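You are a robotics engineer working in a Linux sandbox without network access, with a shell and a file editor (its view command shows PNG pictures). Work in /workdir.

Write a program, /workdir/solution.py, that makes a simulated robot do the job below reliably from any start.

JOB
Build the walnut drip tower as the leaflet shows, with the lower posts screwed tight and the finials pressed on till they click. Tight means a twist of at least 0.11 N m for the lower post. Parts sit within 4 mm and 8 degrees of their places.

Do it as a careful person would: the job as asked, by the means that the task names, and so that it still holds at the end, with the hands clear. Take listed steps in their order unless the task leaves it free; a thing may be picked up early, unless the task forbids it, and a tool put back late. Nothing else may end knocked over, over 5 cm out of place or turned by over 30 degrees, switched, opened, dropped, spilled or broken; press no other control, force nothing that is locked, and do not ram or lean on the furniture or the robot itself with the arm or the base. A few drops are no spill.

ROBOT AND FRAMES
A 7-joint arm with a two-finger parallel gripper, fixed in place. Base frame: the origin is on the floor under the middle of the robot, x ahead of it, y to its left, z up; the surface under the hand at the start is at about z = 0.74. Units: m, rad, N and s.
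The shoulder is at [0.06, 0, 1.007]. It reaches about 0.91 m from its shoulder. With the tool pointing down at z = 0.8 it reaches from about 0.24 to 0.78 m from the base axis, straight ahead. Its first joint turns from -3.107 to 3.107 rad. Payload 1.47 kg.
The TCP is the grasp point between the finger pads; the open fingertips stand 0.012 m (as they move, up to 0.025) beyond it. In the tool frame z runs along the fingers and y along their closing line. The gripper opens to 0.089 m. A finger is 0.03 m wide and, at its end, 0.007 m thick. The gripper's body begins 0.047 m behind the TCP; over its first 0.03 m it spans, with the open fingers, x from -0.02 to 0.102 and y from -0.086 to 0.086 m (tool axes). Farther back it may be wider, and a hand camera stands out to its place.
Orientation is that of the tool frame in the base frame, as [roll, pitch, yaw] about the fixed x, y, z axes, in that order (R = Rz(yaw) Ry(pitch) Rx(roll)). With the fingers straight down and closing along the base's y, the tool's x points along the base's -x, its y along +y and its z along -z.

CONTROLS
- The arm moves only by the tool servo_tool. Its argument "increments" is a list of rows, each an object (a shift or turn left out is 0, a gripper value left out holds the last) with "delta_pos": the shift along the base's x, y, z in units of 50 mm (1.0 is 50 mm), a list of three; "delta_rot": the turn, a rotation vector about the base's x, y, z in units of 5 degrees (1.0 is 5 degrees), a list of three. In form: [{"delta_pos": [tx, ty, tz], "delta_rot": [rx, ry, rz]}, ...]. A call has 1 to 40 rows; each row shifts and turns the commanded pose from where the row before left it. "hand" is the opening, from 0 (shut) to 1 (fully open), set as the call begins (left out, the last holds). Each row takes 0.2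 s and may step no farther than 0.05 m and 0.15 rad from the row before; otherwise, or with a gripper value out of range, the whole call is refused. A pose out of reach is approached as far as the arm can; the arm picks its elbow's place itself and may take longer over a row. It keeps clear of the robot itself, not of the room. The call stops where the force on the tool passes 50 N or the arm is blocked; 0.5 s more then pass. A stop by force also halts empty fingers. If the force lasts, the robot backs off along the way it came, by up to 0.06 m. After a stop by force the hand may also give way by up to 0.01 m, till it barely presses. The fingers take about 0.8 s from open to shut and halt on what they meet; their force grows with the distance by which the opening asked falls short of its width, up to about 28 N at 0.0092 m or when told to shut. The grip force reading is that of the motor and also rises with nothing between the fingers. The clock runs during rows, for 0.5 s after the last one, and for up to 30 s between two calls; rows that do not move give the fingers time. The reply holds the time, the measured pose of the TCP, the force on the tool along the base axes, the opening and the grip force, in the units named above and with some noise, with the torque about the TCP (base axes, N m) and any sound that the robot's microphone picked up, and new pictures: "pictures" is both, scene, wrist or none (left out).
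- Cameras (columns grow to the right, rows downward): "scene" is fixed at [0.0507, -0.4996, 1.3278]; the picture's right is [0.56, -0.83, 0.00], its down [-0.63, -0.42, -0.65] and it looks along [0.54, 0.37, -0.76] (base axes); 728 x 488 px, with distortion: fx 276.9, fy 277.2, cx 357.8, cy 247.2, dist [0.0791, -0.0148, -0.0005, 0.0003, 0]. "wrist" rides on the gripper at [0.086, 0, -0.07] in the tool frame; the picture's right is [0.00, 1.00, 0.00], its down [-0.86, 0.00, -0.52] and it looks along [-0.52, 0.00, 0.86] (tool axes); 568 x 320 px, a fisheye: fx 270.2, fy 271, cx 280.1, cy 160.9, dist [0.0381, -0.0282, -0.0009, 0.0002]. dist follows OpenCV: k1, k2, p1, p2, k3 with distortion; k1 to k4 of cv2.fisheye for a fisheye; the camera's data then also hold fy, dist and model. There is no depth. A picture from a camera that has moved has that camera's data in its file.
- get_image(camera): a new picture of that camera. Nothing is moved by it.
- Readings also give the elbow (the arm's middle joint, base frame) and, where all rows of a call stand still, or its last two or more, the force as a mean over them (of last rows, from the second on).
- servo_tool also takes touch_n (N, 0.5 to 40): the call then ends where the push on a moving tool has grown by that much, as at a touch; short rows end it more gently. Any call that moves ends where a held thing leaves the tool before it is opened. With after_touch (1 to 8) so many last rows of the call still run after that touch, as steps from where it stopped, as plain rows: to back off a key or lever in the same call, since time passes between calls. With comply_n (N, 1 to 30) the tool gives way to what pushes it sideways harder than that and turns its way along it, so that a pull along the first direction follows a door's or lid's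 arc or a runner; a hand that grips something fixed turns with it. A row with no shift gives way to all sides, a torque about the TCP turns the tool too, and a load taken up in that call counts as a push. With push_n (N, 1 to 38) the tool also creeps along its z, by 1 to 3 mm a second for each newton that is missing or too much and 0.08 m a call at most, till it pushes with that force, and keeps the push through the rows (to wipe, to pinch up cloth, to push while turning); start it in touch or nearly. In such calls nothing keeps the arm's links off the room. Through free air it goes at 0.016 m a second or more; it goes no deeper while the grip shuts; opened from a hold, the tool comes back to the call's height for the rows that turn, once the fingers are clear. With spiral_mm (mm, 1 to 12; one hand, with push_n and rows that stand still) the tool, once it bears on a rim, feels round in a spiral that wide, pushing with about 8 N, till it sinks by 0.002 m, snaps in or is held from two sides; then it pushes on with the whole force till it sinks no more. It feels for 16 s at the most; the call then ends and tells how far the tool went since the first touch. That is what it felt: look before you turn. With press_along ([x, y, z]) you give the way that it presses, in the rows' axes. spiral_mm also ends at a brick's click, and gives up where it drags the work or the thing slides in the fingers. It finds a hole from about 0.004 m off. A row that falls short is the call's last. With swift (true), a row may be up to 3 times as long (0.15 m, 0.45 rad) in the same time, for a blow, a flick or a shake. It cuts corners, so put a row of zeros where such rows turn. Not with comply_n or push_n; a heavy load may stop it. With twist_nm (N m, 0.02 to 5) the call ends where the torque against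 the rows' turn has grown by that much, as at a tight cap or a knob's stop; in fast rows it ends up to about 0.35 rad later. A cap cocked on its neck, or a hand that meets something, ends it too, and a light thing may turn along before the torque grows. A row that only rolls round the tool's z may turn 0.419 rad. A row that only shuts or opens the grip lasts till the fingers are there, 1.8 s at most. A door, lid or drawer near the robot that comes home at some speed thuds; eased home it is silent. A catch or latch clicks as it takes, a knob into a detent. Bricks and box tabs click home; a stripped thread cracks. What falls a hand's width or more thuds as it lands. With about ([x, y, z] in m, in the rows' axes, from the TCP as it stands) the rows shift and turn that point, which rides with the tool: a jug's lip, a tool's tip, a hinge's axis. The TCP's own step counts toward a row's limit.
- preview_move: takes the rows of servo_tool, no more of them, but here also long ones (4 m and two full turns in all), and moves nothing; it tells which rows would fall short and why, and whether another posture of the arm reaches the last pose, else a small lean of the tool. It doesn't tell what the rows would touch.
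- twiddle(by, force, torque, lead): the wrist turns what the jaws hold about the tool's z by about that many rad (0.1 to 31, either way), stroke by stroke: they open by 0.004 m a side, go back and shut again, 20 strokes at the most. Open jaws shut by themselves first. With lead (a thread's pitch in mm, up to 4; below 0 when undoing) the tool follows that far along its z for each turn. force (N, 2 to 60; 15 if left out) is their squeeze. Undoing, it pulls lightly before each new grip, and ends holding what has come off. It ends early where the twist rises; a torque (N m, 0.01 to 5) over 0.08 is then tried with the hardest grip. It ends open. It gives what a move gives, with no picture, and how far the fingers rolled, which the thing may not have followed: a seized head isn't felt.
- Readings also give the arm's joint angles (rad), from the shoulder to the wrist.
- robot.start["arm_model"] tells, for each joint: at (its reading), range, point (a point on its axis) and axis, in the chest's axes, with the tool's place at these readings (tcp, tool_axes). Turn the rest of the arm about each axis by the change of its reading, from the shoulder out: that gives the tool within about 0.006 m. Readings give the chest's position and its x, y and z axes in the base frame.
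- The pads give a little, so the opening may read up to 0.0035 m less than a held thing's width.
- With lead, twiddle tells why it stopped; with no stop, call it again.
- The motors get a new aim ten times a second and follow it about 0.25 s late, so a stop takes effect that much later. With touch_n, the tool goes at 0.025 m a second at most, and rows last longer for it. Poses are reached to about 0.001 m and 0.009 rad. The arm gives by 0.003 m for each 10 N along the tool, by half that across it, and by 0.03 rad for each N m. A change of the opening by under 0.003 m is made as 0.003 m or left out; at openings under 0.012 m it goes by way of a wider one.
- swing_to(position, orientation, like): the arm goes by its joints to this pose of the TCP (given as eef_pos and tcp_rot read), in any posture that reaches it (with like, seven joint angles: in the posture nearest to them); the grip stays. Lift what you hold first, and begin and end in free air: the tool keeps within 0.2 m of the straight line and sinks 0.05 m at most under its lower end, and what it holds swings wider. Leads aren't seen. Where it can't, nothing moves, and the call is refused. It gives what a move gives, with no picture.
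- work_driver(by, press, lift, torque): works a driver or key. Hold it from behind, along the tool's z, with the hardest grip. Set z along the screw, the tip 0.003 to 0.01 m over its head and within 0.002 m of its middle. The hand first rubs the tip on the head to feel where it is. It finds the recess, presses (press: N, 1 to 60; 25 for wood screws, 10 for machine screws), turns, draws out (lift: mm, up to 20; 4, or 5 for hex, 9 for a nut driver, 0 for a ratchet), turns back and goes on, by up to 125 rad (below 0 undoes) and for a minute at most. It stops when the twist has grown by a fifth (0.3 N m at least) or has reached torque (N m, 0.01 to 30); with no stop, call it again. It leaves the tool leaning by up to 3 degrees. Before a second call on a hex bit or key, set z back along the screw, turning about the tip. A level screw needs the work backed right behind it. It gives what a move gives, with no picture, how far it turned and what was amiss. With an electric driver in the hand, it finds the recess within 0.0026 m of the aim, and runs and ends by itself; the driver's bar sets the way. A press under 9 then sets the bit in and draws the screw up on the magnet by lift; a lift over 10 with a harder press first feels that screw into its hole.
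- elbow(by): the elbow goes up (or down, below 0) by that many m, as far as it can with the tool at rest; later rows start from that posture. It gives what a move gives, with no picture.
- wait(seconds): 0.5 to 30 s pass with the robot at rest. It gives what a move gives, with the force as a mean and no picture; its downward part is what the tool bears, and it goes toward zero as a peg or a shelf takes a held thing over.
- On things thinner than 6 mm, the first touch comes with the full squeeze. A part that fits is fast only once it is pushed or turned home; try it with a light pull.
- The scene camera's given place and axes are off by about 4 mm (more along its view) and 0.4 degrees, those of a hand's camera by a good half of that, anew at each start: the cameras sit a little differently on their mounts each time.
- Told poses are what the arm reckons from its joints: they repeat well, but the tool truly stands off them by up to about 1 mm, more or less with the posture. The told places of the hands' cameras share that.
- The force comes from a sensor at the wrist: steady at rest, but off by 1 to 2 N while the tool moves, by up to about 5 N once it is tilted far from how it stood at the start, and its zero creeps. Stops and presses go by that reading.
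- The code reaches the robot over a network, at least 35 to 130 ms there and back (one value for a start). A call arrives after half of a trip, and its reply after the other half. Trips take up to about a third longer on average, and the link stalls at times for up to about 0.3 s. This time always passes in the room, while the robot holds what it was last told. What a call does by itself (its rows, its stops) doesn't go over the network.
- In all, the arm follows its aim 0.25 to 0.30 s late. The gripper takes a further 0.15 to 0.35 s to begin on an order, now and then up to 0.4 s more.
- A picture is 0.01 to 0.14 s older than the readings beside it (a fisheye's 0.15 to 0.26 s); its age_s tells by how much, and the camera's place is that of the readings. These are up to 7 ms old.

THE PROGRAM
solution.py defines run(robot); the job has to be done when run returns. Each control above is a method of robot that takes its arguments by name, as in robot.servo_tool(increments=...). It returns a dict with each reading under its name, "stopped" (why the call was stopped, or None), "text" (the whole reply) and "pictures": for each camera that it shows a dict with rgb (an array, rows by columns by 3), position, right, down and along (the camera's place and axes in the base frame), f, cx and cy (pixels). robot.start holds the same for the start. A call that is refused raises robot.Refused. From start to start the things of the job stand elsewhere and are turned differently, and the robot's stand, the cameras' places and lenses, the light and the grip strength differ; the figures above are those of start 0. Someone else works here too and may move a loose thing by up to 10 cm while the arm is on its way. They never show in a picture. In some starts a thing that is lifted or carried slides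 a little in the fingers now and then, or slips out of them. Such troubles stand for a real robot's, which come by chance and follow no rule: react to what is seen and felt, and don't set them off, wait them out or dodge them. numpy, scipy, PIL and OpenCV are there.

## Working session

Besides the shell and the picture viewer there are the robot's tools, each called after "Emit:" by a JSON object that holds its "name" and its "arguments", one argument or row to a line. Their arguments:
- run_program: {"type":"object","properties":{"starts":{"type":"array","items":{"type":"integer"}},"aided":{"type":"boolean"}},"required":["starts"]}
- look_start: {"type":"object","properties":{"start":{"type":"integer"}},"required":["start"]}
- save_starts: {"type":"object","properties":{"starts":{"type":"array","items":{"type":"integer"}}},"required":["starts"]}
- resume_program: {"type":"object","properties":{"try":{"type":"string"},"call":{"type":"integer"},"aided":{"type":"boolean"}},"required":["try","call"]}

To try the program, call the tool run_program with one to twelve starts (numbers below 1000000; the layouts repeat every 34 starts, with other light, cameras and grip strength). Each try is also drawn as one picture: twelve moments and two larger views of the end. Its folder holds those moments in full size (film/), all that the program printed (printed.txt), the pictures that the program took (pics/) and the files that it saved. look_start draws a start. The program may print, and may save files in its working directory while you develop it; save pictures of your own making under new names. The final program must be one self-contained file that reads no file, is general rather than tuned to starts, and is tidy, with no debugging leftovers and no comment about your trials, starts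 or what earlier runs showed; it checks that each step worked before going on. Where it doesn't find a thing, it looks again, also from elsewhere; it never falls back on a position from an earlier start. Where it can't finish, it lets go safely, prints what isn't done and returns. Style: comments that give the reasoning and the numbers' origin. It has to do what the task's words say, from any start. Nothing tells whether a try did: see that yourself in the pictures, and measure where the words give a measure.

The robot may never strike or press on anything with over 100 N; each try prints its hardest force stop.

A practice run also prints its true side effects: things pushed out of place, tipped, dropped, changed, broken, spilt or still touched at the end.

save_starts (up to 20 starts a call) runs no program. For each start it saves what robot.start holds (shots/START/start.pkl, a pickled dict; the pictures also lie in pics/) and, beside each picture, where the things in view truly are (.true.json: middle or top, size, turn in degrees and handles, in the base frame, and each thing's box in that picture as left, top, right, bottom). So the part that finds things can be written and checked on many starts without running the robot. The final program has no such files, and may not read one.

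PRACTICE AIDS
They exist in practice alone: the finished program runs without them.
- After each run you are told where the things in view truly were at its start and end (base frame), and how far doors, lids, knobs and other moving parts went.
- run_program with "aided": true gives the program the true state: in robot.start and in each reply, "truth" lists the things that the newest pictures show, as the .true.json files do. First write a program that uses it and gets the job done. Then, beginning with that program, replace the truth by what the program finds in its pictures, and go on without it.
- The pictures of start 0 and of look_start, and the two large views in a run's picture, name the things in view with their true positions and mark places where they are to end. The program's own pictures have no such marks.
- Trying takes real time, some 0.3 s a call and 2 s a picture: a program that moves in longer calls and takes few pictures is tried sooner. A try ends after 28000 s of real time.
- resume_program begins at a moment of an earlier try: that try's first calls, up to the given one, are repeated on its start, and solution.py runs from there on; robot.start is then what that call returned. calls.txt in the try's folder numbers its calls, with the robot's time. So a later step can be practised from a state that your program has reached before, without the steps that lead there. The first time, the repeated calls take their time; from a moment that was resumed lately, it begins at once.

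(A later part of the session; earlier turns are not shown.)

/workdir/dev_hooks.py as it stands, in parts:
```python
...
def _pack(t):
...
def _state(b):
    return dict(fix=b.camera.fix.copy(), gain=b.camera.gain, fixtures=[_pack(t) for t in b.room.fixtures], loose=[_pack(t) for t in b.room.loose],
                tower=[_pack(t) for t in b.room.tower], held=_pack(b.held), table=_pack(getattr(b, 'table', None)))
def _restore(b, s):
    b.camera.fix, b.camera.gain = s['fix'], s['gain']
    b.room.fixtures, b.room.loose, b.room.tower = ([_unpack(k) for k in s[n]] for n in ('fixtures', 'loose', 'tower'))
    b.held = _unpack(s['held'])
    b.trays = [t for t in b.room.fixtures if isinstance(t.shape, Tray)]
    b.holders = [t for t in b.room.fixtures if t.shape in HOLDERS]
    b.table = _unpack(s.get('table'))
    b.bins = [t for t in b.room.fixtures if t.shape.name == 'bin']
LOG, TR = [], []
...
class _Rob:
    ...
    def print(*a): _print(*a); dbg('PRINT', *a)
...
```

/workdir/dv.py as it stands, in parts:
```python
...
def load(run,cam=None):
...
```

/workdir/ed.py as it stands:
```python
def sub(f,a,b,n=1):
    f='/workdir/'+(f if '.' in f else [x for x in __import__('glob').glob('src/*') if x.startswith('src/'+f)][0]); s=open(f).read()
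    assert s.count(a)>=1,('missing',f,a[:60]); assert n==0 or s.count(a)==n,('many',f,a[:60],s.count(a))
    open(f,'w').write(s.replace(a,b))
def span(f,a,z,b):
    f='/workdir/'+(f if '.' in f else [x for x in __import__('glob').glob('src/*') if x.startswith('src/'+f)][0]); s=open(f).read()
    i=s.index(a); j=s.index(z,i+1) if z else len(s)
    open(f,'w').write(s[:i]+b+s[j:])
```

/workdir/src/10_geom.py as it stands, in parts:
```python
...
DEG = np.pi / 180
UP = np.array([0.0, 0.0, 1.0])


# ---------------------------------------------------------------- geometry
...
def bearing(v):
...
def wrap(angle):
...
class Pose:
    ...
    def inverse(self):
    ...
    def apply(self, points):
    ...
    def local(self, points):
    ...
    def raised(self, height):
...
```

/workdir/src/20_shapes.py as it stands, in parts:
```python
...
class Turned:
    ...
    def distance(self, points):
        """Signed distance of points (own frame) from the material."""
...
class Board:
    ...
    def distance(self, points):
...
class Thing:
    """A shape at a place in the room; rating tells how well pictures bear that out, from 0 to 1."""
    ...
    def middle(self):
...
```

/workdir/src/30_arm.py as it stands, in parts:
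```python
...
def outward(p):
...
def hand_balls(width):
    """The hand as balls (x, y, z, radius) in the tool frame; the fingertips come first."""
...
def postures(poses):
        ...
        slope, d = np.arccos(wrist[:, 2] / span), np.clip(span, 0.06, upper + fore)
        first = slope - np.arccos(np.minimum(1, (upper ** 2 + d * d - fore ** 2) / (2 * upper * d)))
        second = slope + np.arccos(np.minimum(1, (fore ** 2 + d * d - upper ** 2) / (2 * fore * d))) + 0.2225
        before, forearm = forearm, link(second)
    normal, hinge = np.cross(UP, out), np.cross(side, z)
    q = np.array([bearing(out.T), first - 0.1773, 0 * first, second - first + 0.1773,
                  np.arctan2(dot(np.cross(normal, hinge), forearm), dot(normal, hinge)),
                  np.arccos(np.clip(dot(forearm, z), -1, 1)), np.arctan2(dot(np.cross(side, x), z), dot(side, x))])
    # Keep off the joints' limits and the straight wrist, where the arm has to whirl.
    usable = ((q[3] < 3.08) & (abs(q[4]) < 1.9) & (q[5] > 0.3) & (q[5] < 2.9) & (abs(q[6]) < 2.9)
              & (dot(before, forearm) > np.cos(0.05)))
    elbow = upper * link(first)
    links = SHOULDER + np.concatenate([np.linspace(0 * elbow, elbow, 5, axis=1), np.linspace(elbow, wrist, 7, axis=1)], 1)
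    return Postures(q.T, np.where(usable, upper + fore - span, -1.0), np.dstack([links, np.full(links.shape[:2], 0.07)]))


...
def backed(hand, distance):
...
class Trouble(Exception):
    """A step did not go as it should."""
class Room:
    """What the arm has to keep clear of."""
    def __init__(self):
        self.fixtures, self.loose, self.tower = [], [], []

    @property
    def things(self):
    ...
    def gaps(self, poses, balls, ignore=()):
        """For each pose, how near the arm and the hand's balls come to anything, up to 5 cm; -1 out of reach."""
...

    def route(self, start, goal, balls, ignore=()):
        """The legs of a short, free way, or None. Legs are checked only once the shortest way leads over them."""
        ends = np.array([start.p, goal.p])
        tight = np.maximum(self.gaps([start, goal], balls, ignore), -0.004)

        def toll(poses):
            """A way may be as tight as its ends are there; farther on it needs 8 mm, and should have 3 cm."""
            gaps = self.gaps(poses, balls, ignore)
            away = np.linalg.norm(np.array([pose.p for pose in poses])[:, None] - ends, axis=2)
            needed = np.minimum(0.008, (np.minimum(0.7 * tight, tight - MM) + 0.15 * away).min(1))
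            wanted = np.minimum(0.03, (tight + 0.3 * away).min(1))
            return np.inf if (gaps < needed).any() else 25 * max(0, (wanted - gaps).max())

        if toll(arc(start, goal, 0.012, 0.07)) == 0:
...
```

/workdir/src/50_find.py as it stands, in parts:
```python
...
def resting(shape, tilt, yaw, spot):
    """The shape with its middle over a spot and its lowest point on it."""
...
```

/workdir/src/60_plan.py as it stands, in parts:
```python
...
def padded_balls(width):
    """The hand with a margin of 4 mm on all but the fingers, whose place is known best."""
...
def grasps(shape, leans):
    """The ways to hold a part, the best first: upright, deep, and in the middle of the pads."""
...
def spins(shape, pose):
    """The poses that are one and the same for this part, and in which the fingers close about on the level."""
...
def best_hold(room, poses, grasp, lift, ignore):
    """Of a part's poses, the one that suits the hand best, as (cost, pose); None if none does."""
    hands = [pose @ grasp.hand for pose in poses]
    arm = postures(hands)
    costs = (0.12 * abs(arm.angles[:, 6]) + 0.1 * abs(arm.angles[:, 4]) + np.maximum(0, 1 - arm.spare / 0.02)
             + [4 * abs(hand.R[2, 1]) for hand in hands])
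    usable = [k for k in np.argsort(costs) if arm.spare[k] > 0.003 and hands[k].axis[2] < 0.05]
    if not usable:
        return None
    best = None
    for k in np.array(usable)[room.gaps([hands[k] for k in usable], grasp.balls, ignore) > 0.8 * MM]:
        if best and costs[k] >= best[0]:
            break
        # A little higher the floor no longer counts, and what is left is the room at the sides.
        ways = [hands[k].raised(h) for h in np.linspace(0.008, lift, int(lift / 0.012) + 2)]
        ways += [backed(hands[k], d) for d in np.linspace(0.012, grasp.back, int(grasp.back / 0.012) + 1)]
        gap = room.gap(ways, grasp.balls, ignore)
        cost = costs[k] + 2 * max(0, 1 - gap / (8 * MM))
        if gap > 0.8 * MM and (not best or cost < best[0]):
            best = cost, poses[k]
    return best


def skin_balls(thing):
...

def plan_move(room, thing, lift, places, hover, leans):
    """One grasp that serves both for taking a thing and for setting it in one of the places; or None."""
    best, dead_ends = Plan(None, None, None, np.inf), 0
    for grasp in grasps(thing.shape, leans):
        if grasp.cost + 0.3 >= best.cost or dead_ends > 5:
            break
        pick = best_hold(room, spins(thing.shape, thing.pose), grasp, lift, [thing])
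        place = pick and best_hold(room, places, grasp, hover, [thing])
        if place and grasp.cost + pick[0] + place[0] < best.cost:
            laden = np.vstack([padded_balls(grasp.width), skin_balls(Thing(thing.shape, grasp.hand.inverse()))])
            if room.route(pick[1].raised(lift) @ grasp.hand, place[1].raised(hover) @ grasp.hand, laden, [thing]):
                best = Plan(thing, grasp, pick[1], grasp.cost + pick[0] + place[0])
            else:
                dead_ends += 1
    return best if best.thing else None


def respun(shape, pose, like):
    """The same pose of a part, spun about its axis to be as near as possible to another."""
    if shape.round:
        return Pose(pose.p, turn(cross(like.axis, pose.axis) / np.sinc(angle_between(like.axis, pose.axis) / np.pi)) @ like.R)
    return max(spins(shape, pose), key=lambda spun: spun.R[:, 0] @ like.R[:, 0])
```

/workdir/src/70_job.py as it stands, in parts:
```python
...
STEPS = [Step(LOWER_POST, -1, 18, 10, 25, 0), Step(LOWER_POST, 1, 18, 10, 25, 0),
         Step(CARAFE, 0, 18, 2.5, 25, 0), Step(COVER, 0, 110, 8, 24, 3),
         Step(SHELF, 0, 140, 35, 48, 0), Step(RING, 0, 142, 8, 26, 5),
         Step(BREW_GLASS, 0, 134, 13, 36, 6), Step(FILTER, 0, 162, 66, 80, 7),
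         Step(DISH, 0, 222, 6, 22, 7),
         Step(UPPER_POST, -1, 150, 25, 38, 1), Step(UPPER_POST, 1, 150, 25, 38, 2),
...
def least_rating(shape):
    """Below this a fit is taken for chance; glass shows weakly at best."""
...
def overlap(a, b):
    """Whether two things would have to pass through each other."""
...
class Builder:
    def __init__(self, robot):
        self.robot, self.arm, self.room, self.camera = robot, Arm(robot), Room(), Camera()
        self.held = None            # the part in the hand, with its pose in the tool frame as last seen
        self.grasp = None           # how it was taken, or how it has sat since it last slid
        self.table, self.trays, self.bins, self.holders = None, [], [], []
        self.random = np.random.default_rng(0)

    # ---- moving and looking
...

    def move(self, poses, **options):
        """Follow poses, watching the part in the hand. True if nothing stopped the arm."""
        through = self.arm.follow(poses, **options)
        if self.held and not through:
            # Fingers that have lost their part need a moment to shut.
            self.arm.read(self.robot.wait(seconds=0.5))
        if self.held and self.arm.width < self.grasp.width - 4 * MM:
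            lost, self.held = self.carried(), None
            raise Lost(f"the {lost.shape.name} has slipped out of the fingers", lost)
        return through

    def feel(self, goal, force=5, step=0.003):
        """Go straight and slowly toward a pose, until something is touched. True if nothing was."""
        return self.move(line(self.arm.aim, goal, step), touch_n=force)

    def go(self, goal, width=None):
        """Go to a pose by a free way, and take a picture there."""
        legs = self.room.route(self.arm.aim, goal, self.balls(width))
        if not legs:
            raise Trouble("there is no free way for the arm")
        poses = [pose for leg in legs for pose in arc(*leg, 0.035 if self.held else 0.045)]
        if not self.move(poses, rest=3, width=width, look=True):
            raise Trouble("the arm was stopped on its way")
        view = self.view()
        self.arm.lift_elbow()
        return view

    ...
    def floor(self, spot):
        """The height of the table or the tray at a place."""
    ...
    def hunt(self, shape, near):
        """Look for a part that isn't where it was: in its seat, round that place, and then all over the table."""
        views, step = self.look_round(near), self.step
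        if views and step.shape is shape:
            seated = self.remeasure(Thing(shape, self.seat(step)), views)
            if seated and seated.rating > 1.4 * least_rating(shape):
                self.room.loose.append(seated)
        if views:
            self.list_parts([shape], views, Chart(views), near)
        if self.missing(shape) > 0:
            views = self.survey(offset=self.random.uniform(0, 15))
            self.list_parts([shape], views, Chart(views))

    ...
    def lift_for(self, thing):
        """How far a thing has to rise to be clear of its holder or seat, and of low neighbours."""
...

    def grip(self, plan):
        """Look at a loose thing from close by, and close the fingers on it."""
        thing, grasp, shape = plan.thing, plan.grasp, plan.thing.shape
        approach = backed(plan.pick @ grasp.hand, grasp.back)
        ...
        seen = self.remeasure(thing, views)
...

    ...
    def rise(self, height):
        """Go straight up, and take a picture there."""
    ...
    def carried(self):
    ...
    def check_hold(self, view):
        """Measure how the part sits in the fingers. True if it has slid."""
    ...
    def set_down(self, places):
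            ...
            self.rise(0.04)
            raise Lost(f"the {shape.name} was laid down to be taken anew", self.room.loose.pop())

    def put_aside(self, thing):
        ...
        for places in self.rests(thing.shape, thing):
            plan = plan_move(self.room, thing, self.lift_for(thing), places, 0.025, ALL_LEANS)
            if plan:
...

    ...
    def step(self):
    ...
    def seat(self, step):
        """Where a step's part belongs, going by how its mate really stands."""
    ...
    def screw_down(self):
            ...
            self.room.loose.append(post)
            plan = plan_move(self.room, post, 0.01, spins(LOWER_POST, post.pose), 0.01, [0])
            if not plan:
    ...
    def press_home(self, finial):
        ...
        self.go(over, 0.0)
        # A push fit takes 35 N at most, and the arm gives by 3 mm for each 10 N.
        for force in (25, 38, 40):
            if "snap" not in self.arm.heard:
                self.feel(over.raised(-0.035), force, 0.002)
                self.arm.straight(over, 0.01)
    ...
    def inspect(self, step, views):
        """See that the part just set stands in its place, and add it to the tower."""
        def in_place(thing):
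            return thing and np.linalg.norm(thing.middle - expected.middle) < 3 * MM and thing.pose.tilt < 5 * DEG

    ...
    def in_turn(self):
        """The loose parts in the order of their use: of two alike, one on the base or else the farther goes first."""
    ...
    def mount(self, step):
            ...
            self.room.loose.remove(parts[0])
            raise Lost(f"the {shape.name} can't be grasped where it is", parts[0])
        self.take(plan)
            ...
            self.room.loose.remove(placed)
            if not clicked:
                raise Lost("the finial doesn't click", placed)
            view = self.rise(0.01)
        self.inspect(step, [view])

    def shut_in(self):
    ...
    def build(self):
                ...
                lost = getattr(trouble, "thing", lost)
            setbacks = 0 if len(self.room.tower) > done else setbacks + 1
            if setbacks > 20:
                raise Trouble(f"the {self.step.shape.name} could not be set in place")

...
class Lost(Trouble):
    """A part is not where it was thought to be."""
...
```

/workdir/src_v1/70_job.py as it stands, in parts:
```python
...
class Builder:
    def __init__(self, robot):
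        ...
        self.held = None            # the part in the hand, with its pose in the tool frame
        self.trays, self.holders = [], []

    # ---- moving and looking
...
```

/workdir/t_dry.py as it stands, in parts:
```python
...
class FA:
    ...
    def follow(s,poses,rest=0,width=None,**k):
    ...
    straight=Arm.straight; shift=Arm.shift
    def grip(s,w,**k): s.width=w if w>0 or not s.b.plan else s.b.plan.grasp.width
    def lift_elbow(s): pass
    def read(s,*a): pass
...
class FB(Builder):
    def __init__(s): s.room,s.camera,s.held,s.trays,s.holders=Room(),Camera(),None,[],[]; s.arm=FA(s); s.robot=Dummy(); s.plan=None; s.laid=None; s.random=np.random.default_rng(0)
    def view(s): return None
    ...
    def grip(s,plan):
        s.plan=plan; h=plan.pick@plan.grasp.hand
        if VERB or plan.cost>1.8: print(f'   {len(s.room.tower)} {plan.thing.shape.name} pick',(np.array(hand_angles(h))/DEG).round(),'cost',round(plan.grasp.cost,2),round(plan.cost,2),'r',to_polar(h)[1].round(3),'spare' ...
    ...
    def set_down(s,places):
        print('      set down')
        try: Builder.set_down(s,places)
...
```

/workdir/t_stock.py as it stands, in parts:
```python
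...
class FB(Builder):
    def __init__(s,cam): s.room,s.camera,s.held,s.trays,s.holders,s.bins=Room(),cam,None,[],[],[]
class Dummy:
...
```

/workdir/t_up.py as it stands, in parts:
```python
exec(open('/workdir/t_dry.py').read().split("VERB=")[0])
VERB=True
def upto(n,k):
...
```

```bash
cd /workdir && cat > /tmp/e.py <<'EOF'
from ed import *
# A
sub('70','''        # A push fit takes 35 N at most, and the arm gives by 3 mm for each 10 N.
        for force in (25, 38, 40):
            if "snap" not in self.arm.heard:
                self.feel(over.raised(-0.035), force, 0.002)''','''        # A push fit takes 35 N at most, and arm and fingers together give by 7 mm for each 10 N.
        for force in (25, 33, 40):
            if "snap" not in self.arm.heard:
                self.feel(over.raised(-0.06), force, 0.002)''')
sub('70','''            if not clicked:
                raise Lost("the finial doesn't click", placed)
            view = self.rise(0.01)
        self.inspect(step, [view])''','''            if not clicked:
                raise Lost("the finial doesn't click", placed)
            self.room.tower.append(Thing(shape, self.seat(step)))
        else:
            self.inspect(step, [view])''')
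sub('70',"< 3 * MM and thing.pose.tilt < 5 * DEG","< 3.5 * MM and thing.pose.tilt < 5 * DEG")
sub('70',"seated.rating > 1.4 * least_rating(shape)","seated.rating > least_rating(shape) + 0.06")
# C
sub('30','''    # Keep off the joints' limits and the straight wrist, where the arm has to whirl.
    usable = ((q[3] < 3.08) & (abs(q[4]) < 1.9) & (q[5] > 0.3) & (q[5] < 2.9) & (abs(q[6]) < 2.9)
              & (dot(before, forearm) > np.cos(0.05)))''','''    # Keep off the mast behind the shoulder, the joints' limits, and the straight wrist, where the arm has to whirl.
    usable = ((abs(q[0]) < 1.8) & (q[3] < 3.08) & (abs(q[4]) < 1.9) & (q[5] > 0.3) & (q[5] < 2.9) & (abs(q[6]) < 2.9)
              & (dot(before, forearm) > np.cos(0.05)))''')
sub('70','''        if not self.move(poses, rest=3, width=width, look=True):
            raise Trouble("the arm was stopped on its way")''','''        if not self.move(poses, rest=3, width=width, look=True) or np.linalg.norm(self.arm.pose.p - goal.p) > 0.01:
            raise Trouble("the arm was stopped on its way")''')
EOF
python3 /tmp/e.py; cat dv.py | head -40; cat > /tmp/t.py <<'EOF'
exec(open('/workdir/t_up.py').read())
for n in (0,1,3,5,11,16,24,32):
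    b=upto(n,1); t=b.table
    c=t.pose.apply([[x*t.shape.half[0],y*t.shape.half[1],0] for x,y in ((1,1),(1,-1),(-1,-1),(-1,1))])[:,:2]
    print(n,(c*1000).round().tolist(),'base',(b.room.tower[0].pose.p*1000).round(),'trays',[(x.pose.p[:2]*1000).round().tolist() for x in b.trays],'bins',[((x.pose.p[:2]*1000).round().tolist(),(x.shape.half[:2]*2000).round().tolist()) for x in b.bins])
EOF
python3 /tmp/t.py
```

```text
import pickle,glob,time,sys,json
for f in sorted(glob.glob('/workdir/src/[1-7]*.py')): exec(compile(open(f).read(),f,'exec'))
np.set_printoptions(precision=4,suppress=True,linewidth=200)
from showlog import grid
NAMES={'walnut tower base':BASE,'upper post':UPPER_POST,'lower post':LOWER_POST,'tower shelf':SHELF,'white seat ring':RING,'drip carafe':CARAFE,'carafe cover':COVER,'brew glass':BREW_GLASS,'stone filter':FILTER,'shower dish':DISH,'drip valve':VALVE,'water glass':WATER_GLASS,'tower lid':LID}
def load(run,cam=None):
    L=pickle.load(open(f'/workdir/runs/{run}/log.pkl','rb')); cam=cam or Camera()
    V=[View(cam,l['pic'],Pose(l['p'],l['R']),l['w']) for l in L]
    for v,l in zip(V,L): v.tag=l['tag']
    T=[]
    for l in L:
        for t in l.get('truth') or []:
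            if not any(u['name']==t['name'] and np.linalg.norm(np.subtract(u['centre'],t['centre']))<.01 for u in T): T.append(t)
    return cam,V,T
def tthing(t):
    sh=NAMES.get(t['name'],FINIAL if 'finial' in t['name'] else None)
    if sh is None: return None
    return Thing(sh,Pose(np.array(t['centre'])-UP*t['size'][2]/2,turn(UP*t['yaw']*DEG)))
def big(v,s=2): return cv2.resize(v.picture['rgb'][...,::-1],None,fx=s,fy=s,interpolation=cv2.INTER_CUBIC)
def dots(im,uv,s=2,c=(0,0,255),r=1):
    for u in uv:
        if abs(u).max()<3000: cv2.circle(im,tuple(np.round((u+.5)*s-.5).astype(int).tolist()),r,c,-1)
RUNS=['008_start%d'%s for s in (0,3,6,11,13,14,18,19)]
exec(open('/workdir/dev_hooks.py').read().split("LOG, TR =")[0])
np.set_printoptions(precision=2,suppress=True,linewidth=200)
def load2(run):
    L=pickle.load(open(f'/workdir/runs/{run}/log.pkl','rb')); cam=Camera(); cam.fix=L[-1]['state']['fix']; cam.gain=L[-1]['state']['gain']; V=[]
    for l in L:
        v=View(cam,dict(l['pic'],rgb=cv2.imdecode(l['jpg'],1)),Pose(l['p'],l['R']),l['w']); v.tag=l['tag']; v.n=l['n']; v.truth=l['truth']; v.state=l['state']; V.append(v)
    return cam,V
def st(v,k): return _unpack(v.state[k]) if k=='held' else [_unpack(x) for x in v.state[k]]
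0 [[739.0, 494.0], [736.0, -820.0], [227.0, -819.0], [230.0, 496.0]] base [ 454. -121.  740.] trays [[427.0, -449.0], [426.0, 131.0]] bins [([603.0, 390.0], [267.0, 204.0]), ([567.0, -733.0], [195.0, 171.0])]
1 [[201.0, 978.0], [1135.0, 52.0], [774.0, -312.0], [-160.0, 614.0]] base [443. 316. 740.] trays [[655.0, 90.0], [244.0, 500.0]] bins [([182.0, 807.0], [267.0, 212.0]), ([957.0, -2.0], [206.0, 174.0])]
3 [[280.0, 906.0], [1205.0, -27.0], [840.0, -388.0], [-84.0, 545.0]] base [525. 227. 740.] trays [[726.0, 19.0], [316.0, 430.0]] bins [([260.0, 735.0], [268.0, 213.0]), ([1029.0, -77.0], [206.0, 175.0])]
5 [[732.0, 604.0], [743.0, -708.0], [230.0, -712.0], [220.0, 600.0]] base [438. -48. 740.] trays [[426.0, -348.0], [404.0, 233.0]] bins [([598.0, 497.0], [268.0, 212.0]), ([572.0, -624.0], [193.0, 169.0])]
11 [[211.0, 975.0], [1133.0, 44.0], [771.0, -314.0], [-151.0, 616.0]] base [502. 316. 740.] trays [[656.0, 77.0], [246.0, 499.0]] bins [([188.0, 806.0], [270.0, 206.0]), ([957.0, -8.0], [202.0, 170.0])]
16 [[785.0, 402.0], [785.0, -900.0], [275.0, -900.0], [275.0, 402.0]] base [ 493. -263.  740.] trays [[484.0, 32.0], [474.0, -549.0]] bins [([652.0, 292.0], [261.0, 213.0]), ([570.0, -819.0], [99.0, 156.0])]
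24 [[782.0, 549.0], [782.0, -759.0], [272.0, -759.0], [272.0, 549.0]] base [483. -77. 740.] trays [[473.0, -400.0], [474.0, 179.0]] bins [([648.0, 440.0], [261.0, 213.0]), ([614.0, -675.0], [192.0, 162.0])]
32 [[788.0, 453.0], [788.0, -867.0], [275.0, -867.0], [275.0, 453.0]] base [ 505. -208.  740.] trays [[477.0, 77.0], [475.0, -500.0]] bins [([654.0, 345.0], [261.0, 216.0]), ([581.0, -782.0], [126.0, 165.0])]
```

View /workdir/start0/pics/000_scene.png

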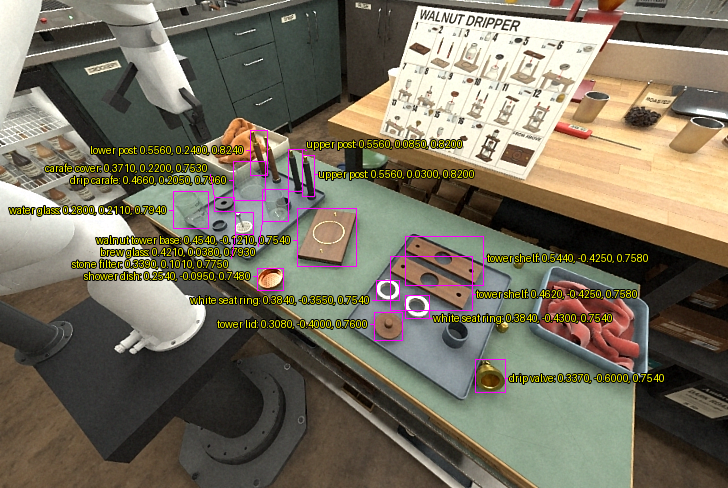

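```bash
cd /workdir && cat > /tmp/e.py <<'EOF'
from ed import *
span('70','    def move(self, poses','    def feel(','''    def move(self, poses, **options):
        """Follow poses, watching the part in the hand. True if nothing stopped the arm."""
        through = self.arm.follow(poses, **options)
        if self.held and (not through or self.arm.width < self.grasp.width - 4 * MM):
            # Fingers that have lost their part need a moment to shut.
            self.arm.read(self.robot.wait(seconds=1.0))
        if self.held and self.arm.width < 3 * MM:
            lost, self.held = self.carried(), None
            raise Lost(f"the {lost.shape.name} has slipped out of the fingers", lost)
        if self.held and self.arm.width < self.grasp.width - 4 * MM:
            self.follow_fall()
            raise Trouble(f"the {self.held.shape.name} has slipped and is barely held")
        return through

    def follow_fall(self):
        """The fingers have caught a falling part by a narrower place, such as a post's pin: find how it hangs now."""
        shape, balls = self.held.shape, hand_balls(self.arm.width + 4 * MM)
        poses = (self.arm.pose.inverse() @ self.carried().pose.raised(-fall) for fall in np.arange(0, 0.2, MM))
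        pose = next(pose for pose in poses if (shape.distance(pose.local(balls[:, :3])) - balls[:, 3]).min() > 0)
        self.held, self.grasp = Thing(shape, pose), self.grasp._replace(hand=pose.inverse(), width=self.arm.width)
        self.check_hold(self.rise(0.035))

''')
# D
sub('30','''        self.fixtures, self.loose, self.tower = [], [], []
''','''        self.fixtures, self.loose, self.tower = [], [], []
        self.table, self.bins = None, []
''')
sub('70','''        self.table, self.trays, self.bins, self.holders = None, [], [], []
        self.random = np.random.default_rng(0)
''','''        self.trays, self.holders = [], []
''')
s=open('src/70_job.py').read()
s=s.replace('self.table','self.room.table').replace('self.bins','self.room.bins').replace('self.random','CHANCE')
open('src/70_job.py','w').write(s)
sub('10','''UP = np.array([0.0, 0.0, 1.0])
''','''UP = np.array([0.0, 0.0, 1.0])
CHANCE = np.random.default_rng(0)
''')
sub('30','''        self.table, self.bins = None, []
''','''        self.table, self.bins = None, []
        self.whim = 0.0             # how much chance has a say in the plans, so that one that failed isn't repeated
''')
sub('30','''    def route(self, start, goal, balls, ignore=()):
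        """The legs of a short, free way, or None. Legs are checked only once the shortest way leads over them."""
        ends = np.array([start.p, goal.p])
        tight = np.maximum(self.gaps([start, goal], balls, ignore), -0.004)
''','''    def peril(self, poses):
        """How far poses are into the zone where a part that fell would be gone: the table's margin and the bins."""
        points = np.array([pose.p for pose in poses]) * [1, 1, 0] + UP * (TABLE + 0.05)
        depths = [self.table.distance(points + UP * 0.05)] + [-box.distance(points) for box in self.bins]
        return np.maximum(np.max(depths, 0) + 0.06, 0)

    def route(self, start, goal, balls, ignore=(), laden=False):
        """The legs of a short, free way, or None. Legs are checked only once the shortest way leads over them."""
        ends = np.array([start.p, goal.p])
        tight = np.maximum(self.gaps([start, goal], balls, ignore), -0.004)
''')
sub('30','''            return np.inf if (gaps < needed).any() else 25 * max(0, (wanted - gaps).max())
''','''            risk = laden and max(0, self.peril(poses).max() - self.peril([start, goal]).max() - 0.005)
            return np.inf if (gaps < needed).any() else 25 * max(0, (wanted - gaps).max()) + min(5 * risk, 0.35)
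''')
sub('70','legs = self.room.route(self.arm.aim, goal, self.balls(width))','legs = self.room.route(self.arm.aim, goal, self.balls(width), laden=bool(self.held))')
sub('60','''             + [4 * abs(hand.R[2, 1]) for hand in hands])''','''             + [4 * abs(hand.R[2, 1]) for hand in hands] + CHANCE.uniform(0, room.whim, len(hands)))''')
span('60','def plan_move','def respun','''def plan_move(room, start, thing, lift, places, hover, leans):
    """One grasp that serves both for taking a thing and for setting it in one of the places; or None."""
    best, dead_ends = Plan(None, None, None, np.inf), 0
    for grasp in grasps(thing.shape, leans):
        if grasp.cost + 0.3 >= best.cost or dead_ends > 5:
            break
        pick = best_hold(room, spins(thing.shape, thing.pose), grasp, lift, [thing])
        place = pick and best_hold(room, places, grasp, hover, [thing])
        if place and grasp.cost + pick[0] + place[0] < best.cost:
            hand = pick[1] @ grasp.hand
            laden = np.vstack([padded_balls(grasp.width), skin_balls(Thing(thing.shape, grasp.hand.inverse()))])
            if (room.route(start, backed(hand, grasp.back), padded_balls(grasp.opening))
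                    and room.route(hand.raised(lift), place[1].raised(hover) @ grasp.hand, laden, [thing])):
                best = Plan(thing, grasp, pick[1], grasp.cost + pick[0] + place[0])
            else:
                dead_ends += 1
    return best if best.thing else None


''')
sub('70','plan_move(self.room, thing, self.lift_for(thing), places,','self.plan(thing, places,',3)
sub('70','plan_move(self.room, post, 0.01, spins(LOWER_POST, post.pose), 0.01, [0])','plan_move(self.room, self.arm.aim, post, 0.01, spins(LOWER_POST, post.pose), 0.01, [0])')
sub('70','''    def grip(self, plan):''','''    def plan(self, thing, places, hover, leans):
        return plan_move(self.room, self.arm.aim, thing, self.lift_for(thing), places, hover, leans)

    def grip(self, plan):''')
sub('70','''            setbacks = 0 if len(self.room.tower) > done else setbacks + 1
''','''            setbacks = 0 if len(self.room.tower) > done else setbacks + 1
            self.room.whim = 1.5 * (setbacks > 5)
''')
sub('dev_hooks.py',"table=_pack(getattr(b, 'table', None))","table=_pack(b.room.table)")
sub('dev_hooks.py',"b.table = _unpack","b.room.table = _unpack")
sub('dev_hooks.py',"b.bins = [","b.room.bins = [")
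sub('t_stock.py',"b.table","b.room.table")
sub('t_stock.py',"s.holders,s.bins=Room(),cam,None,[],[],[]","s.holders=Room(),cam,None,[],[]")
sub('t_dry.py',"s.b.plan else s.b.plan.grasp","s.b.pl else s.b.pl.grasp")
sub('t_dry.py',"s.plan=None","s.pl=None")
sub('t_dry.py',"s.plan=plan","s.pl=plan")
EOF
python3 /tmp/e.py && sed -n 258,268p src/70_job.py && cat > t_rec.py <<'EOF'
"""recoverability: random resting poses of a dropped part; args: seed count steps(comma)"""
import sys; A=sys.argv[1:]; sys.argv=sys.argv[:1]
exec(open('/workdir/t_up.py').read())
VERB=False
STOCKS=[0,1,2,3,4,5,6,7,8,9,10,11,12,13,14,15,16,18,24,26,28,32]
STABLE={LOWER_POST:(90,),UPPER_POST:(90,),CARAFE:(90,90,120,180),COVER:(0,180,180),SHELF:(0,),RING:(0,180,180),BREW_GLASS:(90,90,90,180),FILTER:(108,),DISH:(0,180,180),FINIAL:(90,90,90,180),VALVE:(61,61,180),WATER_GLASS:(90,90,90,180),LID:(0,145,145)}
UPTO={CARAFE:35,COVER:82,RING:82,DISH:82,LID:82,FILTER:55,FINIAL:35,LOWER_POST:6,UPPER_POST:6,WATER_GLASS:12,SHELF:80}
def settled(b,t):
    spot=np.r_[t.middle[:2],b.floor(t.middle)]; tilt=t.pose.tilt/DEG
    new=0 if tilt<=UPTO.get(t.shape,-1) else min([x for x in STABLE[t.shape] if x],key=lambda x:abs(x-tilt))
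    if t.shape is VALVE: new=61 if tilt<115 else 180
    return resting(t.shape,new*DEG,bearing(t.pose.axis) if t.shape.round else t.pose.yaw,spot)
class Done(Exception): pass
def scene(seed,k):
    r=np.random.default_rng([seed,k]); n=r.choice(STOCKS); b=upto(n,k); step=STEPS[k-1]; sh=step.shape
    # parts that would have been moved out of the way
    part=[t for t in b.in_turn() if t.shape is sh][0]; b.room.loose.remove(part)
    for t in [t for t in b.room.loose if t.shape is sh]: b.room.loose.remove(t)
    for _ in range(300):
        p=part.middle+(b.seat(step).p-part.middle)*r.uniform(0,1)+r.normal(0,.05,3); p[2]=b.floor(p)
        onb=(abs(b.room.tower[0].pose.local(p)[:2])<BASE.half[:2]-.005).all()
        if onb: p[2]=TABLE+.018
        t=resting(sh,r.choice(STABLE[sh])*DEG,r.uniform(0,6.28),p+UP*.0003); sk=t.pose.apply(sh.skin)
        if b.room.table.distance(sk+UP*.05).max()<0 and min(o.distance(sk).min() for o in b.room.things)>-.0005 and not any(overlap(t,o) for o in b.room.loose+b.room.tower[1:]): break
    b.room.loose.append(t); return n,b,t,onb
def trial(seed,k,verb=False):
    global print
    n,b,t,onb=scene(seed,k); acts=[]; t0=time.time(); P=__builtins__.print if hasattr(__builtins__,'print') else __builtins__['print']
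    near=min(((o.distance(t.pose.apply(t.shape.skin)+UP*.003).min(),o.shape.name) for o in b.room.things if o is not t))
    print=lambda *a,**kw: acts.append(' '.join(map(str,a)).strip()[:45]) or (verb and P(*a))
    def hunt(shape,near):
        if not b.laid: raise Done('stuck')
        b.room.loose.append(settled(b,b.laid)); b.laid=None
    b.hunt=hunt; b.shut_in=lambda:[]
    def cw():
        if len(b.room.tower)>k: raise Done('ok')
        if time.time()-t0>150: raise Done('slow')
        return False
    b.clear_way=cw
    try: b.build(); res='ok'
    except Done as d: res=str(d)
    except Trouble as e: res='gave up'
    print=P
    acts=[a.replace('Step %d: '%k,'').replace('the '+t.shape.name,'')[:22] for a in acts if a.startswith(('set down','nudge','holder','OUT','Step')) and 'laid down' not in a and "can't be grasped" not in a]
    if res!='ok' or len(acts)>2 or time.time()-t0>30: print(f"{k} {t.shape.name} seed {seed} L{n} tilt {t.pose.tilt/DEG:.0f} r {np.hypot(*(t.middle-SHOULDER)[:2]):.2f} rel {wrap(bearing(t.pose.axis)-outward(t.middle))/DEG:.0f} {'ONBASE' if onb else ''} near {near[1]} {near[0]*1000:.0f}: {res} {time.time()-t0:.0f}s",acts[:6],flush=True)
    return res=='ok'
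if A and A[0]!='x':
    for k in map(int,A[2].split(',')):
        t0=time.time(); o=[trial(s,k) for s in range(int(A[0]),int(A[0])+int(A[1]))]; print('=====',k,STEPS[k-1].shape.name,sum(o),'/',len(o),round(time.time()-t0),'s',flush=True)
EOF
export OMP_NUM_THREADS=1 OPENBLAS_NUM_THREADS=1; (timeout 560 python3 t_rec.py 0 6 2,3,4,5,6,7,8 > /tmp/a.txt 2>&1 &  timeout 560 python3 t_rec.py 0 6 9,11,12,14,16,17,18 > /tmp/b.txt 2>&1; wait); cat /tmp/a.txt /tmp/b.txt
```

```text
        """A known thing as new pictures show it, or None if it is no longer there."""
        others = self.others(thing)
        near = OFFSETS[np.linalg.norm(OFFSETS, axis=1) < 0.007] / 2
        guess = Thing(thing.shape, thing.pose.shifted(near[match(thing, views, near).argmax()]))
        lean = 0.02 if np.sin(thing.pose.tilt) < 0.1 else 0.1
        (guess,), _ = fit([guess], views, [0.003, 0.003, 0.002, lean, lean, lean], others, (6, 4))
        guess = settle(guess, views, others, 0.002, lean)
        return guess if guess.rating > least_rating(thing.shape) else None

    def grounded(self, thing, views):
        """A thing that stands on the table or a tray is known better by that than by the pictures."""
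2 lower post seed 0 L32 tilt 90 r 0.45 rel 6  near stone filter 1: stuck 7s ['nudge lower post (arra', 'nudge lower post []']
2 lower post seed 1 L14 tilt 90 r 0.59 rel -166  near tray 16: stuck 9s ['nudge lower post (arra', 'nudge lower post (arra', 'nudge lower post []']
2 lower post seed 2 L11 tilt 90 r 0.66 rel 163  near tray 37: stuck 6s ['nudge lower post (arra', 'nudge lower post []']
2 lower post seed 3 L24 tilt 90 r 0.39 rel 62 ONBASE near base 3: stuck 4s ['nudge lower post []']
2 lower post seed 4 L6 tilt 90 r 0.59 rel -177  near tray 30: stuck 3s ['nudge lower post []']
2 lower post seed 5 L18 tilt 90 r 0.58 rel 129  near tray -0: stuck 4s ['nudge lower post []']
===== 2 lower post 0 / 6 32 s
3 carafe seed 1 L9 tilt 180 r 0.49 rel 95  near upper post 1: stuck 3s ['nudge carafe []']
3 carafe seed 2 L28 tilt 90 r 0.53 rel 146  near tray 3: ok 37s []
/workdir/src/30_arm.py:111: UserWarning: Gimbal lock detected. Setting third angle to zero since it is not possible to uniquely determine all angles.
  a, b = to_polar(start), to_polar(end)
/workdir/src/30_arm.py:122: UserWarning: Gimbal lock detected. Setting third angle to zero since it is not possible to uniquely determine all angles.
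  c = to_polar(end)
/workdir/src/30_arm.py:192: UserWarning: Gimbal lock detected. Setting third angle to zero since it is not possible to uniquely determine all angles.
  polar = [to_polar(stop) for stop in stops]
3 carafe seed 4 L4 tilt 180 r 0.50 rel 154 ONBASE near base 3: stuck 3s ['nudge carafe []']
===== 3 carafe 4 / 6 98 s
4 carafe cover seed 0 L9 tilt 180 r 0.31 rel -175  near stone filter 1: stuck 50s ['nudge carafe cover (ar', 'nudge carafe cover (ar', 'nudge carafe cover (ar', 'nudge carafe cover (ar', 'nudge carafe cover (ar', 'nudge carafe cover []']
4 carafe cover seed 1 L13 tilt 180 r 0.54 rel -45  near base 1: stuck 29s ['nudge carafe cover (ar', 'nudge carafe cover (ar', 'nudge carafe cover []']
4 carafe cover seed 3 L0 tilt 180 r 0.44 rel -91  near tray 3: stuck 27s ['nudge carafe cover (ar', 'nudge carafe cover (ar', 'nudge carafe cover []']
===== 4 carafe cover 3 / 6 149 s
5 shelf seed 1 L24 tilt 0 r 0.47 rel 19 ONBASE near base 3: stuck 4s ['nudge shelf []']
5 shelf seed 2 L16 tilt 0 r 0.78 rel 46  near ribs -3: stuck 3s ['nudge shelf []']
5 shelf seed 3 L0 tilt 0 r 0.67 rel 40  near ribs -3: stuck 5s ['nudge shelf []']
5 shelf seed 5 L11 tilt 0 r 0.66 rel -15  near ribs -3: stuck 4s ['nudge shelf []']
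===== 5 shelf 2 / 6 27 s
6 seat ring seed 0 L9 tilt 180 r 0.58 rel -81  near tray 3: stuck 1s ['nudge seat ring (array', 'nudge seat ring (array', 'nudge seat ring []']
6 seat ring seed 2 L4 tilt 180 r 0.55 rel -155  near ribs -0: stuck 1s ['nudge seat ring (array', 'nudge seat ring (array', 'nudge seat ring (array', 'nudge seat ring []']
6 seat ring seed 3 L9 tilt 180 r 0.55 rel 54  near tray 3: stuck 1s ['nudge seat ring (array', 'nudge seat ring []']
6 seat ring seed 4 L8 tilt 180 r 0.52 rel 142  near lid -1: stuck 1s ['nudge seat ring (array', 'nudge seat ring []']
6 seat ring seed 5 L0 tilt 180 r 0.46 rel -54  near tray 0: stuck 2s ['nudge seat ring []']
===== 6 seat ring 1 / 6 9 s
7 brew glass seed 1 L18 tilt 180 r 0.53 rel 56 ONBASE near base 3: stuck 6s ['nudge brew glass []']
7 brew glass seed 3 L11 tilt 180 r 0.46 rel -23  near tray 24: stuck 6s ['nudge brew glass []']
7 brew glass seed 4 L24 tilt 180 r 0.53 rel 137  near base 11: stuck 43s ['nudge brew glass (arra', 'nudge brew glass (arra', 'nudge brew glass (arra', 'nudge brew glass (arra', 'nudge brew glass (arra', 'nudge brew glass []']
===== 7 brew glass 3 / 6 77 s
8 stone filter seed 0 L6 tilt 108 r 0.44 rel -80  near base 19: gave up 44s ['nudge stone filter (ar', 'nudge stone filter (ar', 'nudge stone filter (ar', 'nudge stone filter (ar', 'nudge stone filter (ar', 'nudge stone filter (ar']
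8 stone filter seed 1 L1 tilt 108 r 0.42 rel -98  near tray 3: stuck 13s ['nudge stone filter (ar', 'nudge stone filter (ar', 'nudge stone filter []']
8 stone filter seed 2 L11 tilt 108 r 0.47 rel 16  near base 23: stuck 7s ['nudge stone filter (ar', 'nudge stone filter []']
8 stone filter seed 3 L2 tilt 108 r 0.46 rel -20 ONBASE near lower post 1: stuck 3s ['nudge stone filter []']
8 stone filter seed 4 L3 tilt 108 r 0.49 rel 73 ONBASE near base 3: stuck 5s ['nudge stone filter []']
8 stone filter seed 5 L10 tilt 108 r 0.44 rel -10  near tray 3: stuck 15s ['nudge stone filter (ar', 'nudge stone filter (ar', 'nudge stone filter (ar', 'nudge stone filter []']
===== 8 stone filter 0 / 6 87 s
9 shower dish seed 0 L5 tilt 180 r 0.28 rel 45 ONBASE near base 3: stuck 9s ['nudge shower dish []']
9 shower dish seed 1 L6 tilt 180 r 0.51 rel -58  near base 10: stuck 10s ['nudge shower dish []']
9 shower dish seed 2 L28 tilt 180 r 0.40 rel 37  near base 8: gave up 89s ['nudge shower dish (arr', 'nudge shower dish (arr', 'nudge shower dish (arr', 'nudge shower dish (arr', 'nudge shower dish (arr', 'nudge shower dish (arr']
9 shower dish seed 3 L8 tilt 0 r 0.46 rel 17 ONBASE near lower post 0: stuck 14s ['nudge shower dish []']
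9 shower dish seed 4 L0 tilt 180 r 0.23 rel -154  near base 45: gave up 66s ['nudge shower dish (arr', 'nudge shower dish (arr', 'nudge shower dish (arr', 'nudge shower dish (arr', 'nudge shower dish (arr', 'nudge shower dish (arr']
9 shower dish seed 5 L28 tilt 0 r 0.52 rel -42 ONBASE near carafe -1: stuck 22s ['nudge shower dish []']
===== 9 shower dish 0 / 6 210 s
11 upper post seed 0 L3 tilt 90 r 0.68 rel -150  near tray 15: stuck 7s ['nudge upper post (arra', 'nudge upper post []']
11 upper post seed 1 L26 tilt 90 r 0.67 rel 116  near tray 0: stuck 14s ['nudge upper post (arra', 'nudge upper post (arra', 'nudge upper post []']
11 upper post seed 2 L11 tilt 90 r 0.57 rel 165  near tray 26: stuck 9s ['nudge upper post (arra', 'nudge upper post (arra', 'nudge upper post []']
11 upper post seed 3 L10 tilt 90 r 0.62 rel 135  near base 43: stuck 8s ['nudge upper post (arra', 'nudge upper post []']
11 upper post seed 4 L24 tilt 90 r 0.44 rel 136 ONBASE near base 3: stuck 4s ['nudge upper post []']
11 upper post seed 5 L7 tilt 90 r 0.41 rel -148  near base 0: gave up 42s ['nudge upper post (arra', 'nudge upper post (arra', 'nudge upper post (arra', 'nudge upper post (arra', 'nudge upper post (arra', 'nudge upper post (arra']
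===== 11 upper post 0 / 6 85 s
12 shelf seed 0 L28 tilt 0 r 0.61 rel -23  near tray 0: stuck 3s ['nudge shelf []']
12 shelf seed 3 L7 tilt 0 r 0.59 rel 21 ONBASE near base 3: stuck 4s ['nudge shelf []']
12 shelf seed 4 L4 tilt 0 r 0.72 rel 42  near ribs -3: stuck 3s ['nudge shelf []']
12 shelf seed 5 L32 tilt 0 r 0.75 rel 46  near ribs -3: stuck 2s ['nudge shelf []']
===== 12 shelf 2 / 6 18 s
14 finial seed 0 L13 tilt 90 r 0.88 rel -172  near bench 61: stuck 5s ['nudge finial []']
14 finial seed 1 L26 tilt 90 r 0.65 rel 122  near base 2: stuck 21s ['nudge finial []']
14 finial seed 2 L24 tilt 90 r 0.57 rel -141  near tray 44: ok 143s ['set down', 'OUT OF REACH straight ', 'OUT OF REACH move rise', 'set down', 'set down', 'set down']
14 finial seed 3 L13 tilt 90 r 0.84 rel -2  near tray 56: stuck 12s ['nudge finial (array([-', 'nudge finial []']
```

```bash
cd /workdir && sed -n 266,284p src/70_job.py; grep -h "grip 0.0" runs/018*/trace.txt | awk '{print $6}' | sort -n | awk '{printf "%d ", $1+0.5}' | tr ' ' '\n' | uniq -c | tr '\n' ';'; grep -h -B1 -A3 "left the tool" runs/018*/trace.txt | cut -c1-200
```

```text
    def grounded(self, thing, views):
        """A thing that stands on the table or a tray is known better by that than by the pictures."""
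        floor = self.floor(thing.middle)
        if thing.pose.tilt > 3 * DEG or abs(thing.pose.p[2] - floor) > 4 * MM:
            return thing
        upright = Thing(thing.shape, Pose([*thing.middle[:2], floor], turn(UP * thing.pose.yaw)))
        return fit([upright], views, [0.002, 0.002, 0.0003, 0.004, 0.004, 0.02], self.others(thing))[0][0]

    def over_base(self, thing):
        skin = self.room.tower[0].pose.local(thing.pose.apply(thing.shape.skin))
        return (abs(skin[:, :2]) < BASE.half[:2]).all(1).any()

    def lift_for(self, thing):
        """How far a thing has to rise to be clear of its holder or seat, and of low neighbours."""
        hovers = [step.hover * MM for step in STEPS if step.shape is thing.shape and self.over_base(thing)]
        return max(hovers + [0.055 if thing.shape is VALVE else 0.035])

    def plan(self, thing, places, hover, leans):
      9 12;      8 15;      3 16;      3 18;     18 19;     23 20;     32 21;      1 36;      2 47;      3 48;      2 49;      9 50;      3 53;      6 54;      6 55;      5 56;     23 58;      1 59;      2 60;[106 512]   hold [ 0.6 -0.4  0.3] [ 0. -0. -0.] support 0.73 w 0.058 err [1.1 0.3 1.4] truetilt 0
[107 517]     servo_tool 982.5 [-0.6 -0.4 -0.1] stopped in row 13: the held thing left the tool
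[108 518] PRINT Step 5: the shelf has slipped out of the fingers.
[108 518] hunt shelf [473.2 292.3 964.4]
[111 525]   remeasure shelf 3 None
--
[119 560]     grip 0.0 -> 15.4 27.7 [0.3 0.  0.5]
[120 561]     servo_tool 817.1 [0.3 0.1 0.2] stopped in row 6: the held thing left the tool
[121 562] PRINT Step 6: the seat ring has slipped out of the fingers.
[121 562] hunt seat ring [ 433.7 -530.2  789.7]
[124 568]   remeasure seat ring 3 None
--
[148 622]   hold [-0.4  0.1 -0.4] [-0.2 -0.  -0. ] support 0.47 w 0.056 err [0.1 0.4 1. ] truetilt 0
[149 625]     servo_tool 965.6 [0.4 0.2 0.5] stopped in row 6: the held thing left the tool
[150 626] PRINT Step 7: the brew glass has slipped out of the fingers.
[150 626] hunt brew glass [ 422.7 -150.6  921.2]
[152 630]     elbow
--
[46 255]     grip 0.0 -> 19.5 27.9 [-0.1 -0.4  0.6]
[47 257]     servo_tool 906.8 [ 0.1 -0.6  0.3] stopped in row 5: the held thing left the tool
[48 258] PRINT Step 2: the lower post has slipped out of the fingers.
[48 258] hunt lower post [606.5  84.4 860.6]
[51 264]   remeasure lower post 3 None
--
[105 508]     grip 0.0 -> 49.0 27.7 [-0.3  0.   0.1]
[106 509]     servo_tool 885.3 [-0.2 -0.2 -0.2] stopped in row 6: the held thing left the tool
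[107 510] PRINT Step 3: the carafe has slipped out of the fingers.
[107 510] hunt carafe [516.2 155.1 831.9]
[109 513]     elbow
--
[118 539]   hold [-0.6  0.6 -0.3] [ 0.  -0.3 -0. ] support 0.67 w 0.0496 err [0.8 0.2 1.6] truetilt 0
[119 547]     servo_tool 1007.7 [-0.4 -0.1  0.1] stopped in row 5: the held thing left the tool
[120 548] PRINT Step 3: the carafe has slipped out of the fingers.
[120 548] hunt carafe [480.4 129.6 954. ]
[124 555]     elbow
--
[129 582]     grip 0.0 -> 55.8 27.8 [0.2 0.5 0. ]
[130 583]     servo_tool 873.2 [ 0.1  0.3 -0.1] stopped in row 5: the held thing left the tool
[131 584] PRINT Step 7: the brew glass has slipped out of the fingers.
[131 584] hunt brew glass [420.5 368.  828.8]
[134 589]     elbow
--
[161 652]   refit [-0.3  0.1  0. ] -0.08 support 0.6 err [ 0.3  0.3 -4.7] truetilt 0
[166 658]     servo_tool 1018.0 [ 0.2  0.2 -0.2] stopped in row 11: the held thing left the tool
[167 659] PRINT Step 8: the stone filter has slipped out of the fingers.
[167 659] hunt stone filter [556.  279.1 971.1]
[170 665]   remeasure stone filter 3 [-1.9  0.6  0.7] tilt 0.5 r 0.49 z 902.9
```

```bash
cd /workdir && python3 - <<'EOF'
import json
for f in ('shots/18/pics/000_scene.true.json','shots/11/pics/000_scene.true.json'):
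    T=json.load(open(f))
    T=T if isinstance(T,list) else T.get('things',T)
    for t in T:
        if 'brew' in t['name'] or 'valve' in t['name'] or 'shelf' in t['name']: print(t)
    print([t['name'] for t in T])
EOF
```

```text
{'name': 'tower shelf', 'centre': [0.791, 0.119, 0.758], 'size': [0.184, 0.058, 0.01], 'yaw': -45.0, 'tilt': 0, 'foot_top_z': [0.753, 0.763], 'box': [463, 309, 534, 358]}
{'name': 'tower shelf', 'centre': [0.733, 0.062, 0.758], 'size': [0.184, 0.058, 0.01], 'yaw': -45.0, 'tilt': 0, 'foot_top_z': [0.753, 0.763], 'box': [449, 321, 521, 377]}
{'name': 'brew glass', 'centre': [0.404, 0.274, 0.776], 'size': [0.056, 0.056, 0.094], 'yaw': -143.0, 'tilt': 46, 'foot_top_z': [0.72, 0.833], 'box': [361, 278, 384, 296]}
{'name': 'drip valve', 'centre': [0.7, -0.127, 0.77], 'size': [0.048, 0.048, 0.048], 'yaw': -23.0, 'tilt': 0, 'foot_top_z': [0.746, 0.794], 'box': [485, 395, 510, 422]}
['walnut tower base', 'upper post', 'tower shelf', 'white seat ring', 'upper post', 'tower shelf', 'white seat ring', 'drip carafe', 'carafe cover', 'brew glass', 'stone filter', 'shower dish', 'drip valve', 'water glass', 'tower lid', 'lower post']
{'name': 'tower shelf', 'centre': [0.736, 0.169, 0.758], 'size': [0.184, 0.058, 0.01], 'yaw': -53.0, 'tilt': 0, 'foot_top_z': [0.753, 0.763], 'box': [176, 218, 235, 272]}
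{'name': 'tower shelf', 'centre': [0.67, 0.12, 0.758], 'size': [0.184, 0.058, 0.01], 'yaw': -53.0, 'tilt': 0, 'foot_top_z': [0.753, 0.763], 'box': [201, 201, 259, 252]}
{'name': 'brew glass', 'centre': [0.34, 0.371, 0.787], 'size': [0.056, 0.056, 0.094], 'yaw': -168.0, 'tilt': 0, 'foot_top_z': [0.74, 0.834], 'box': [348, 262, 371, 292]}
{'name': 'drip valve', 'centre': [0.728, -0.154, 0.764], 'size': [0.048, 0.048, 0.048], 'yaw': -118.0, 'tilt': 180, 'foot_top_z': [0.74, 0.788], 'box': [203, 151, 221, 169]}
['walnut tower base', 'upper post', 'tower shelf', 'white seat ring', 'upper post', 'tower shelf', 'white seat ring', 'drip carafe', 'carafe cover', 'brew glass', 'stone filter', 'shower dish', 'drip valve', 'water glass', 'tower lid', 'lower post']
```

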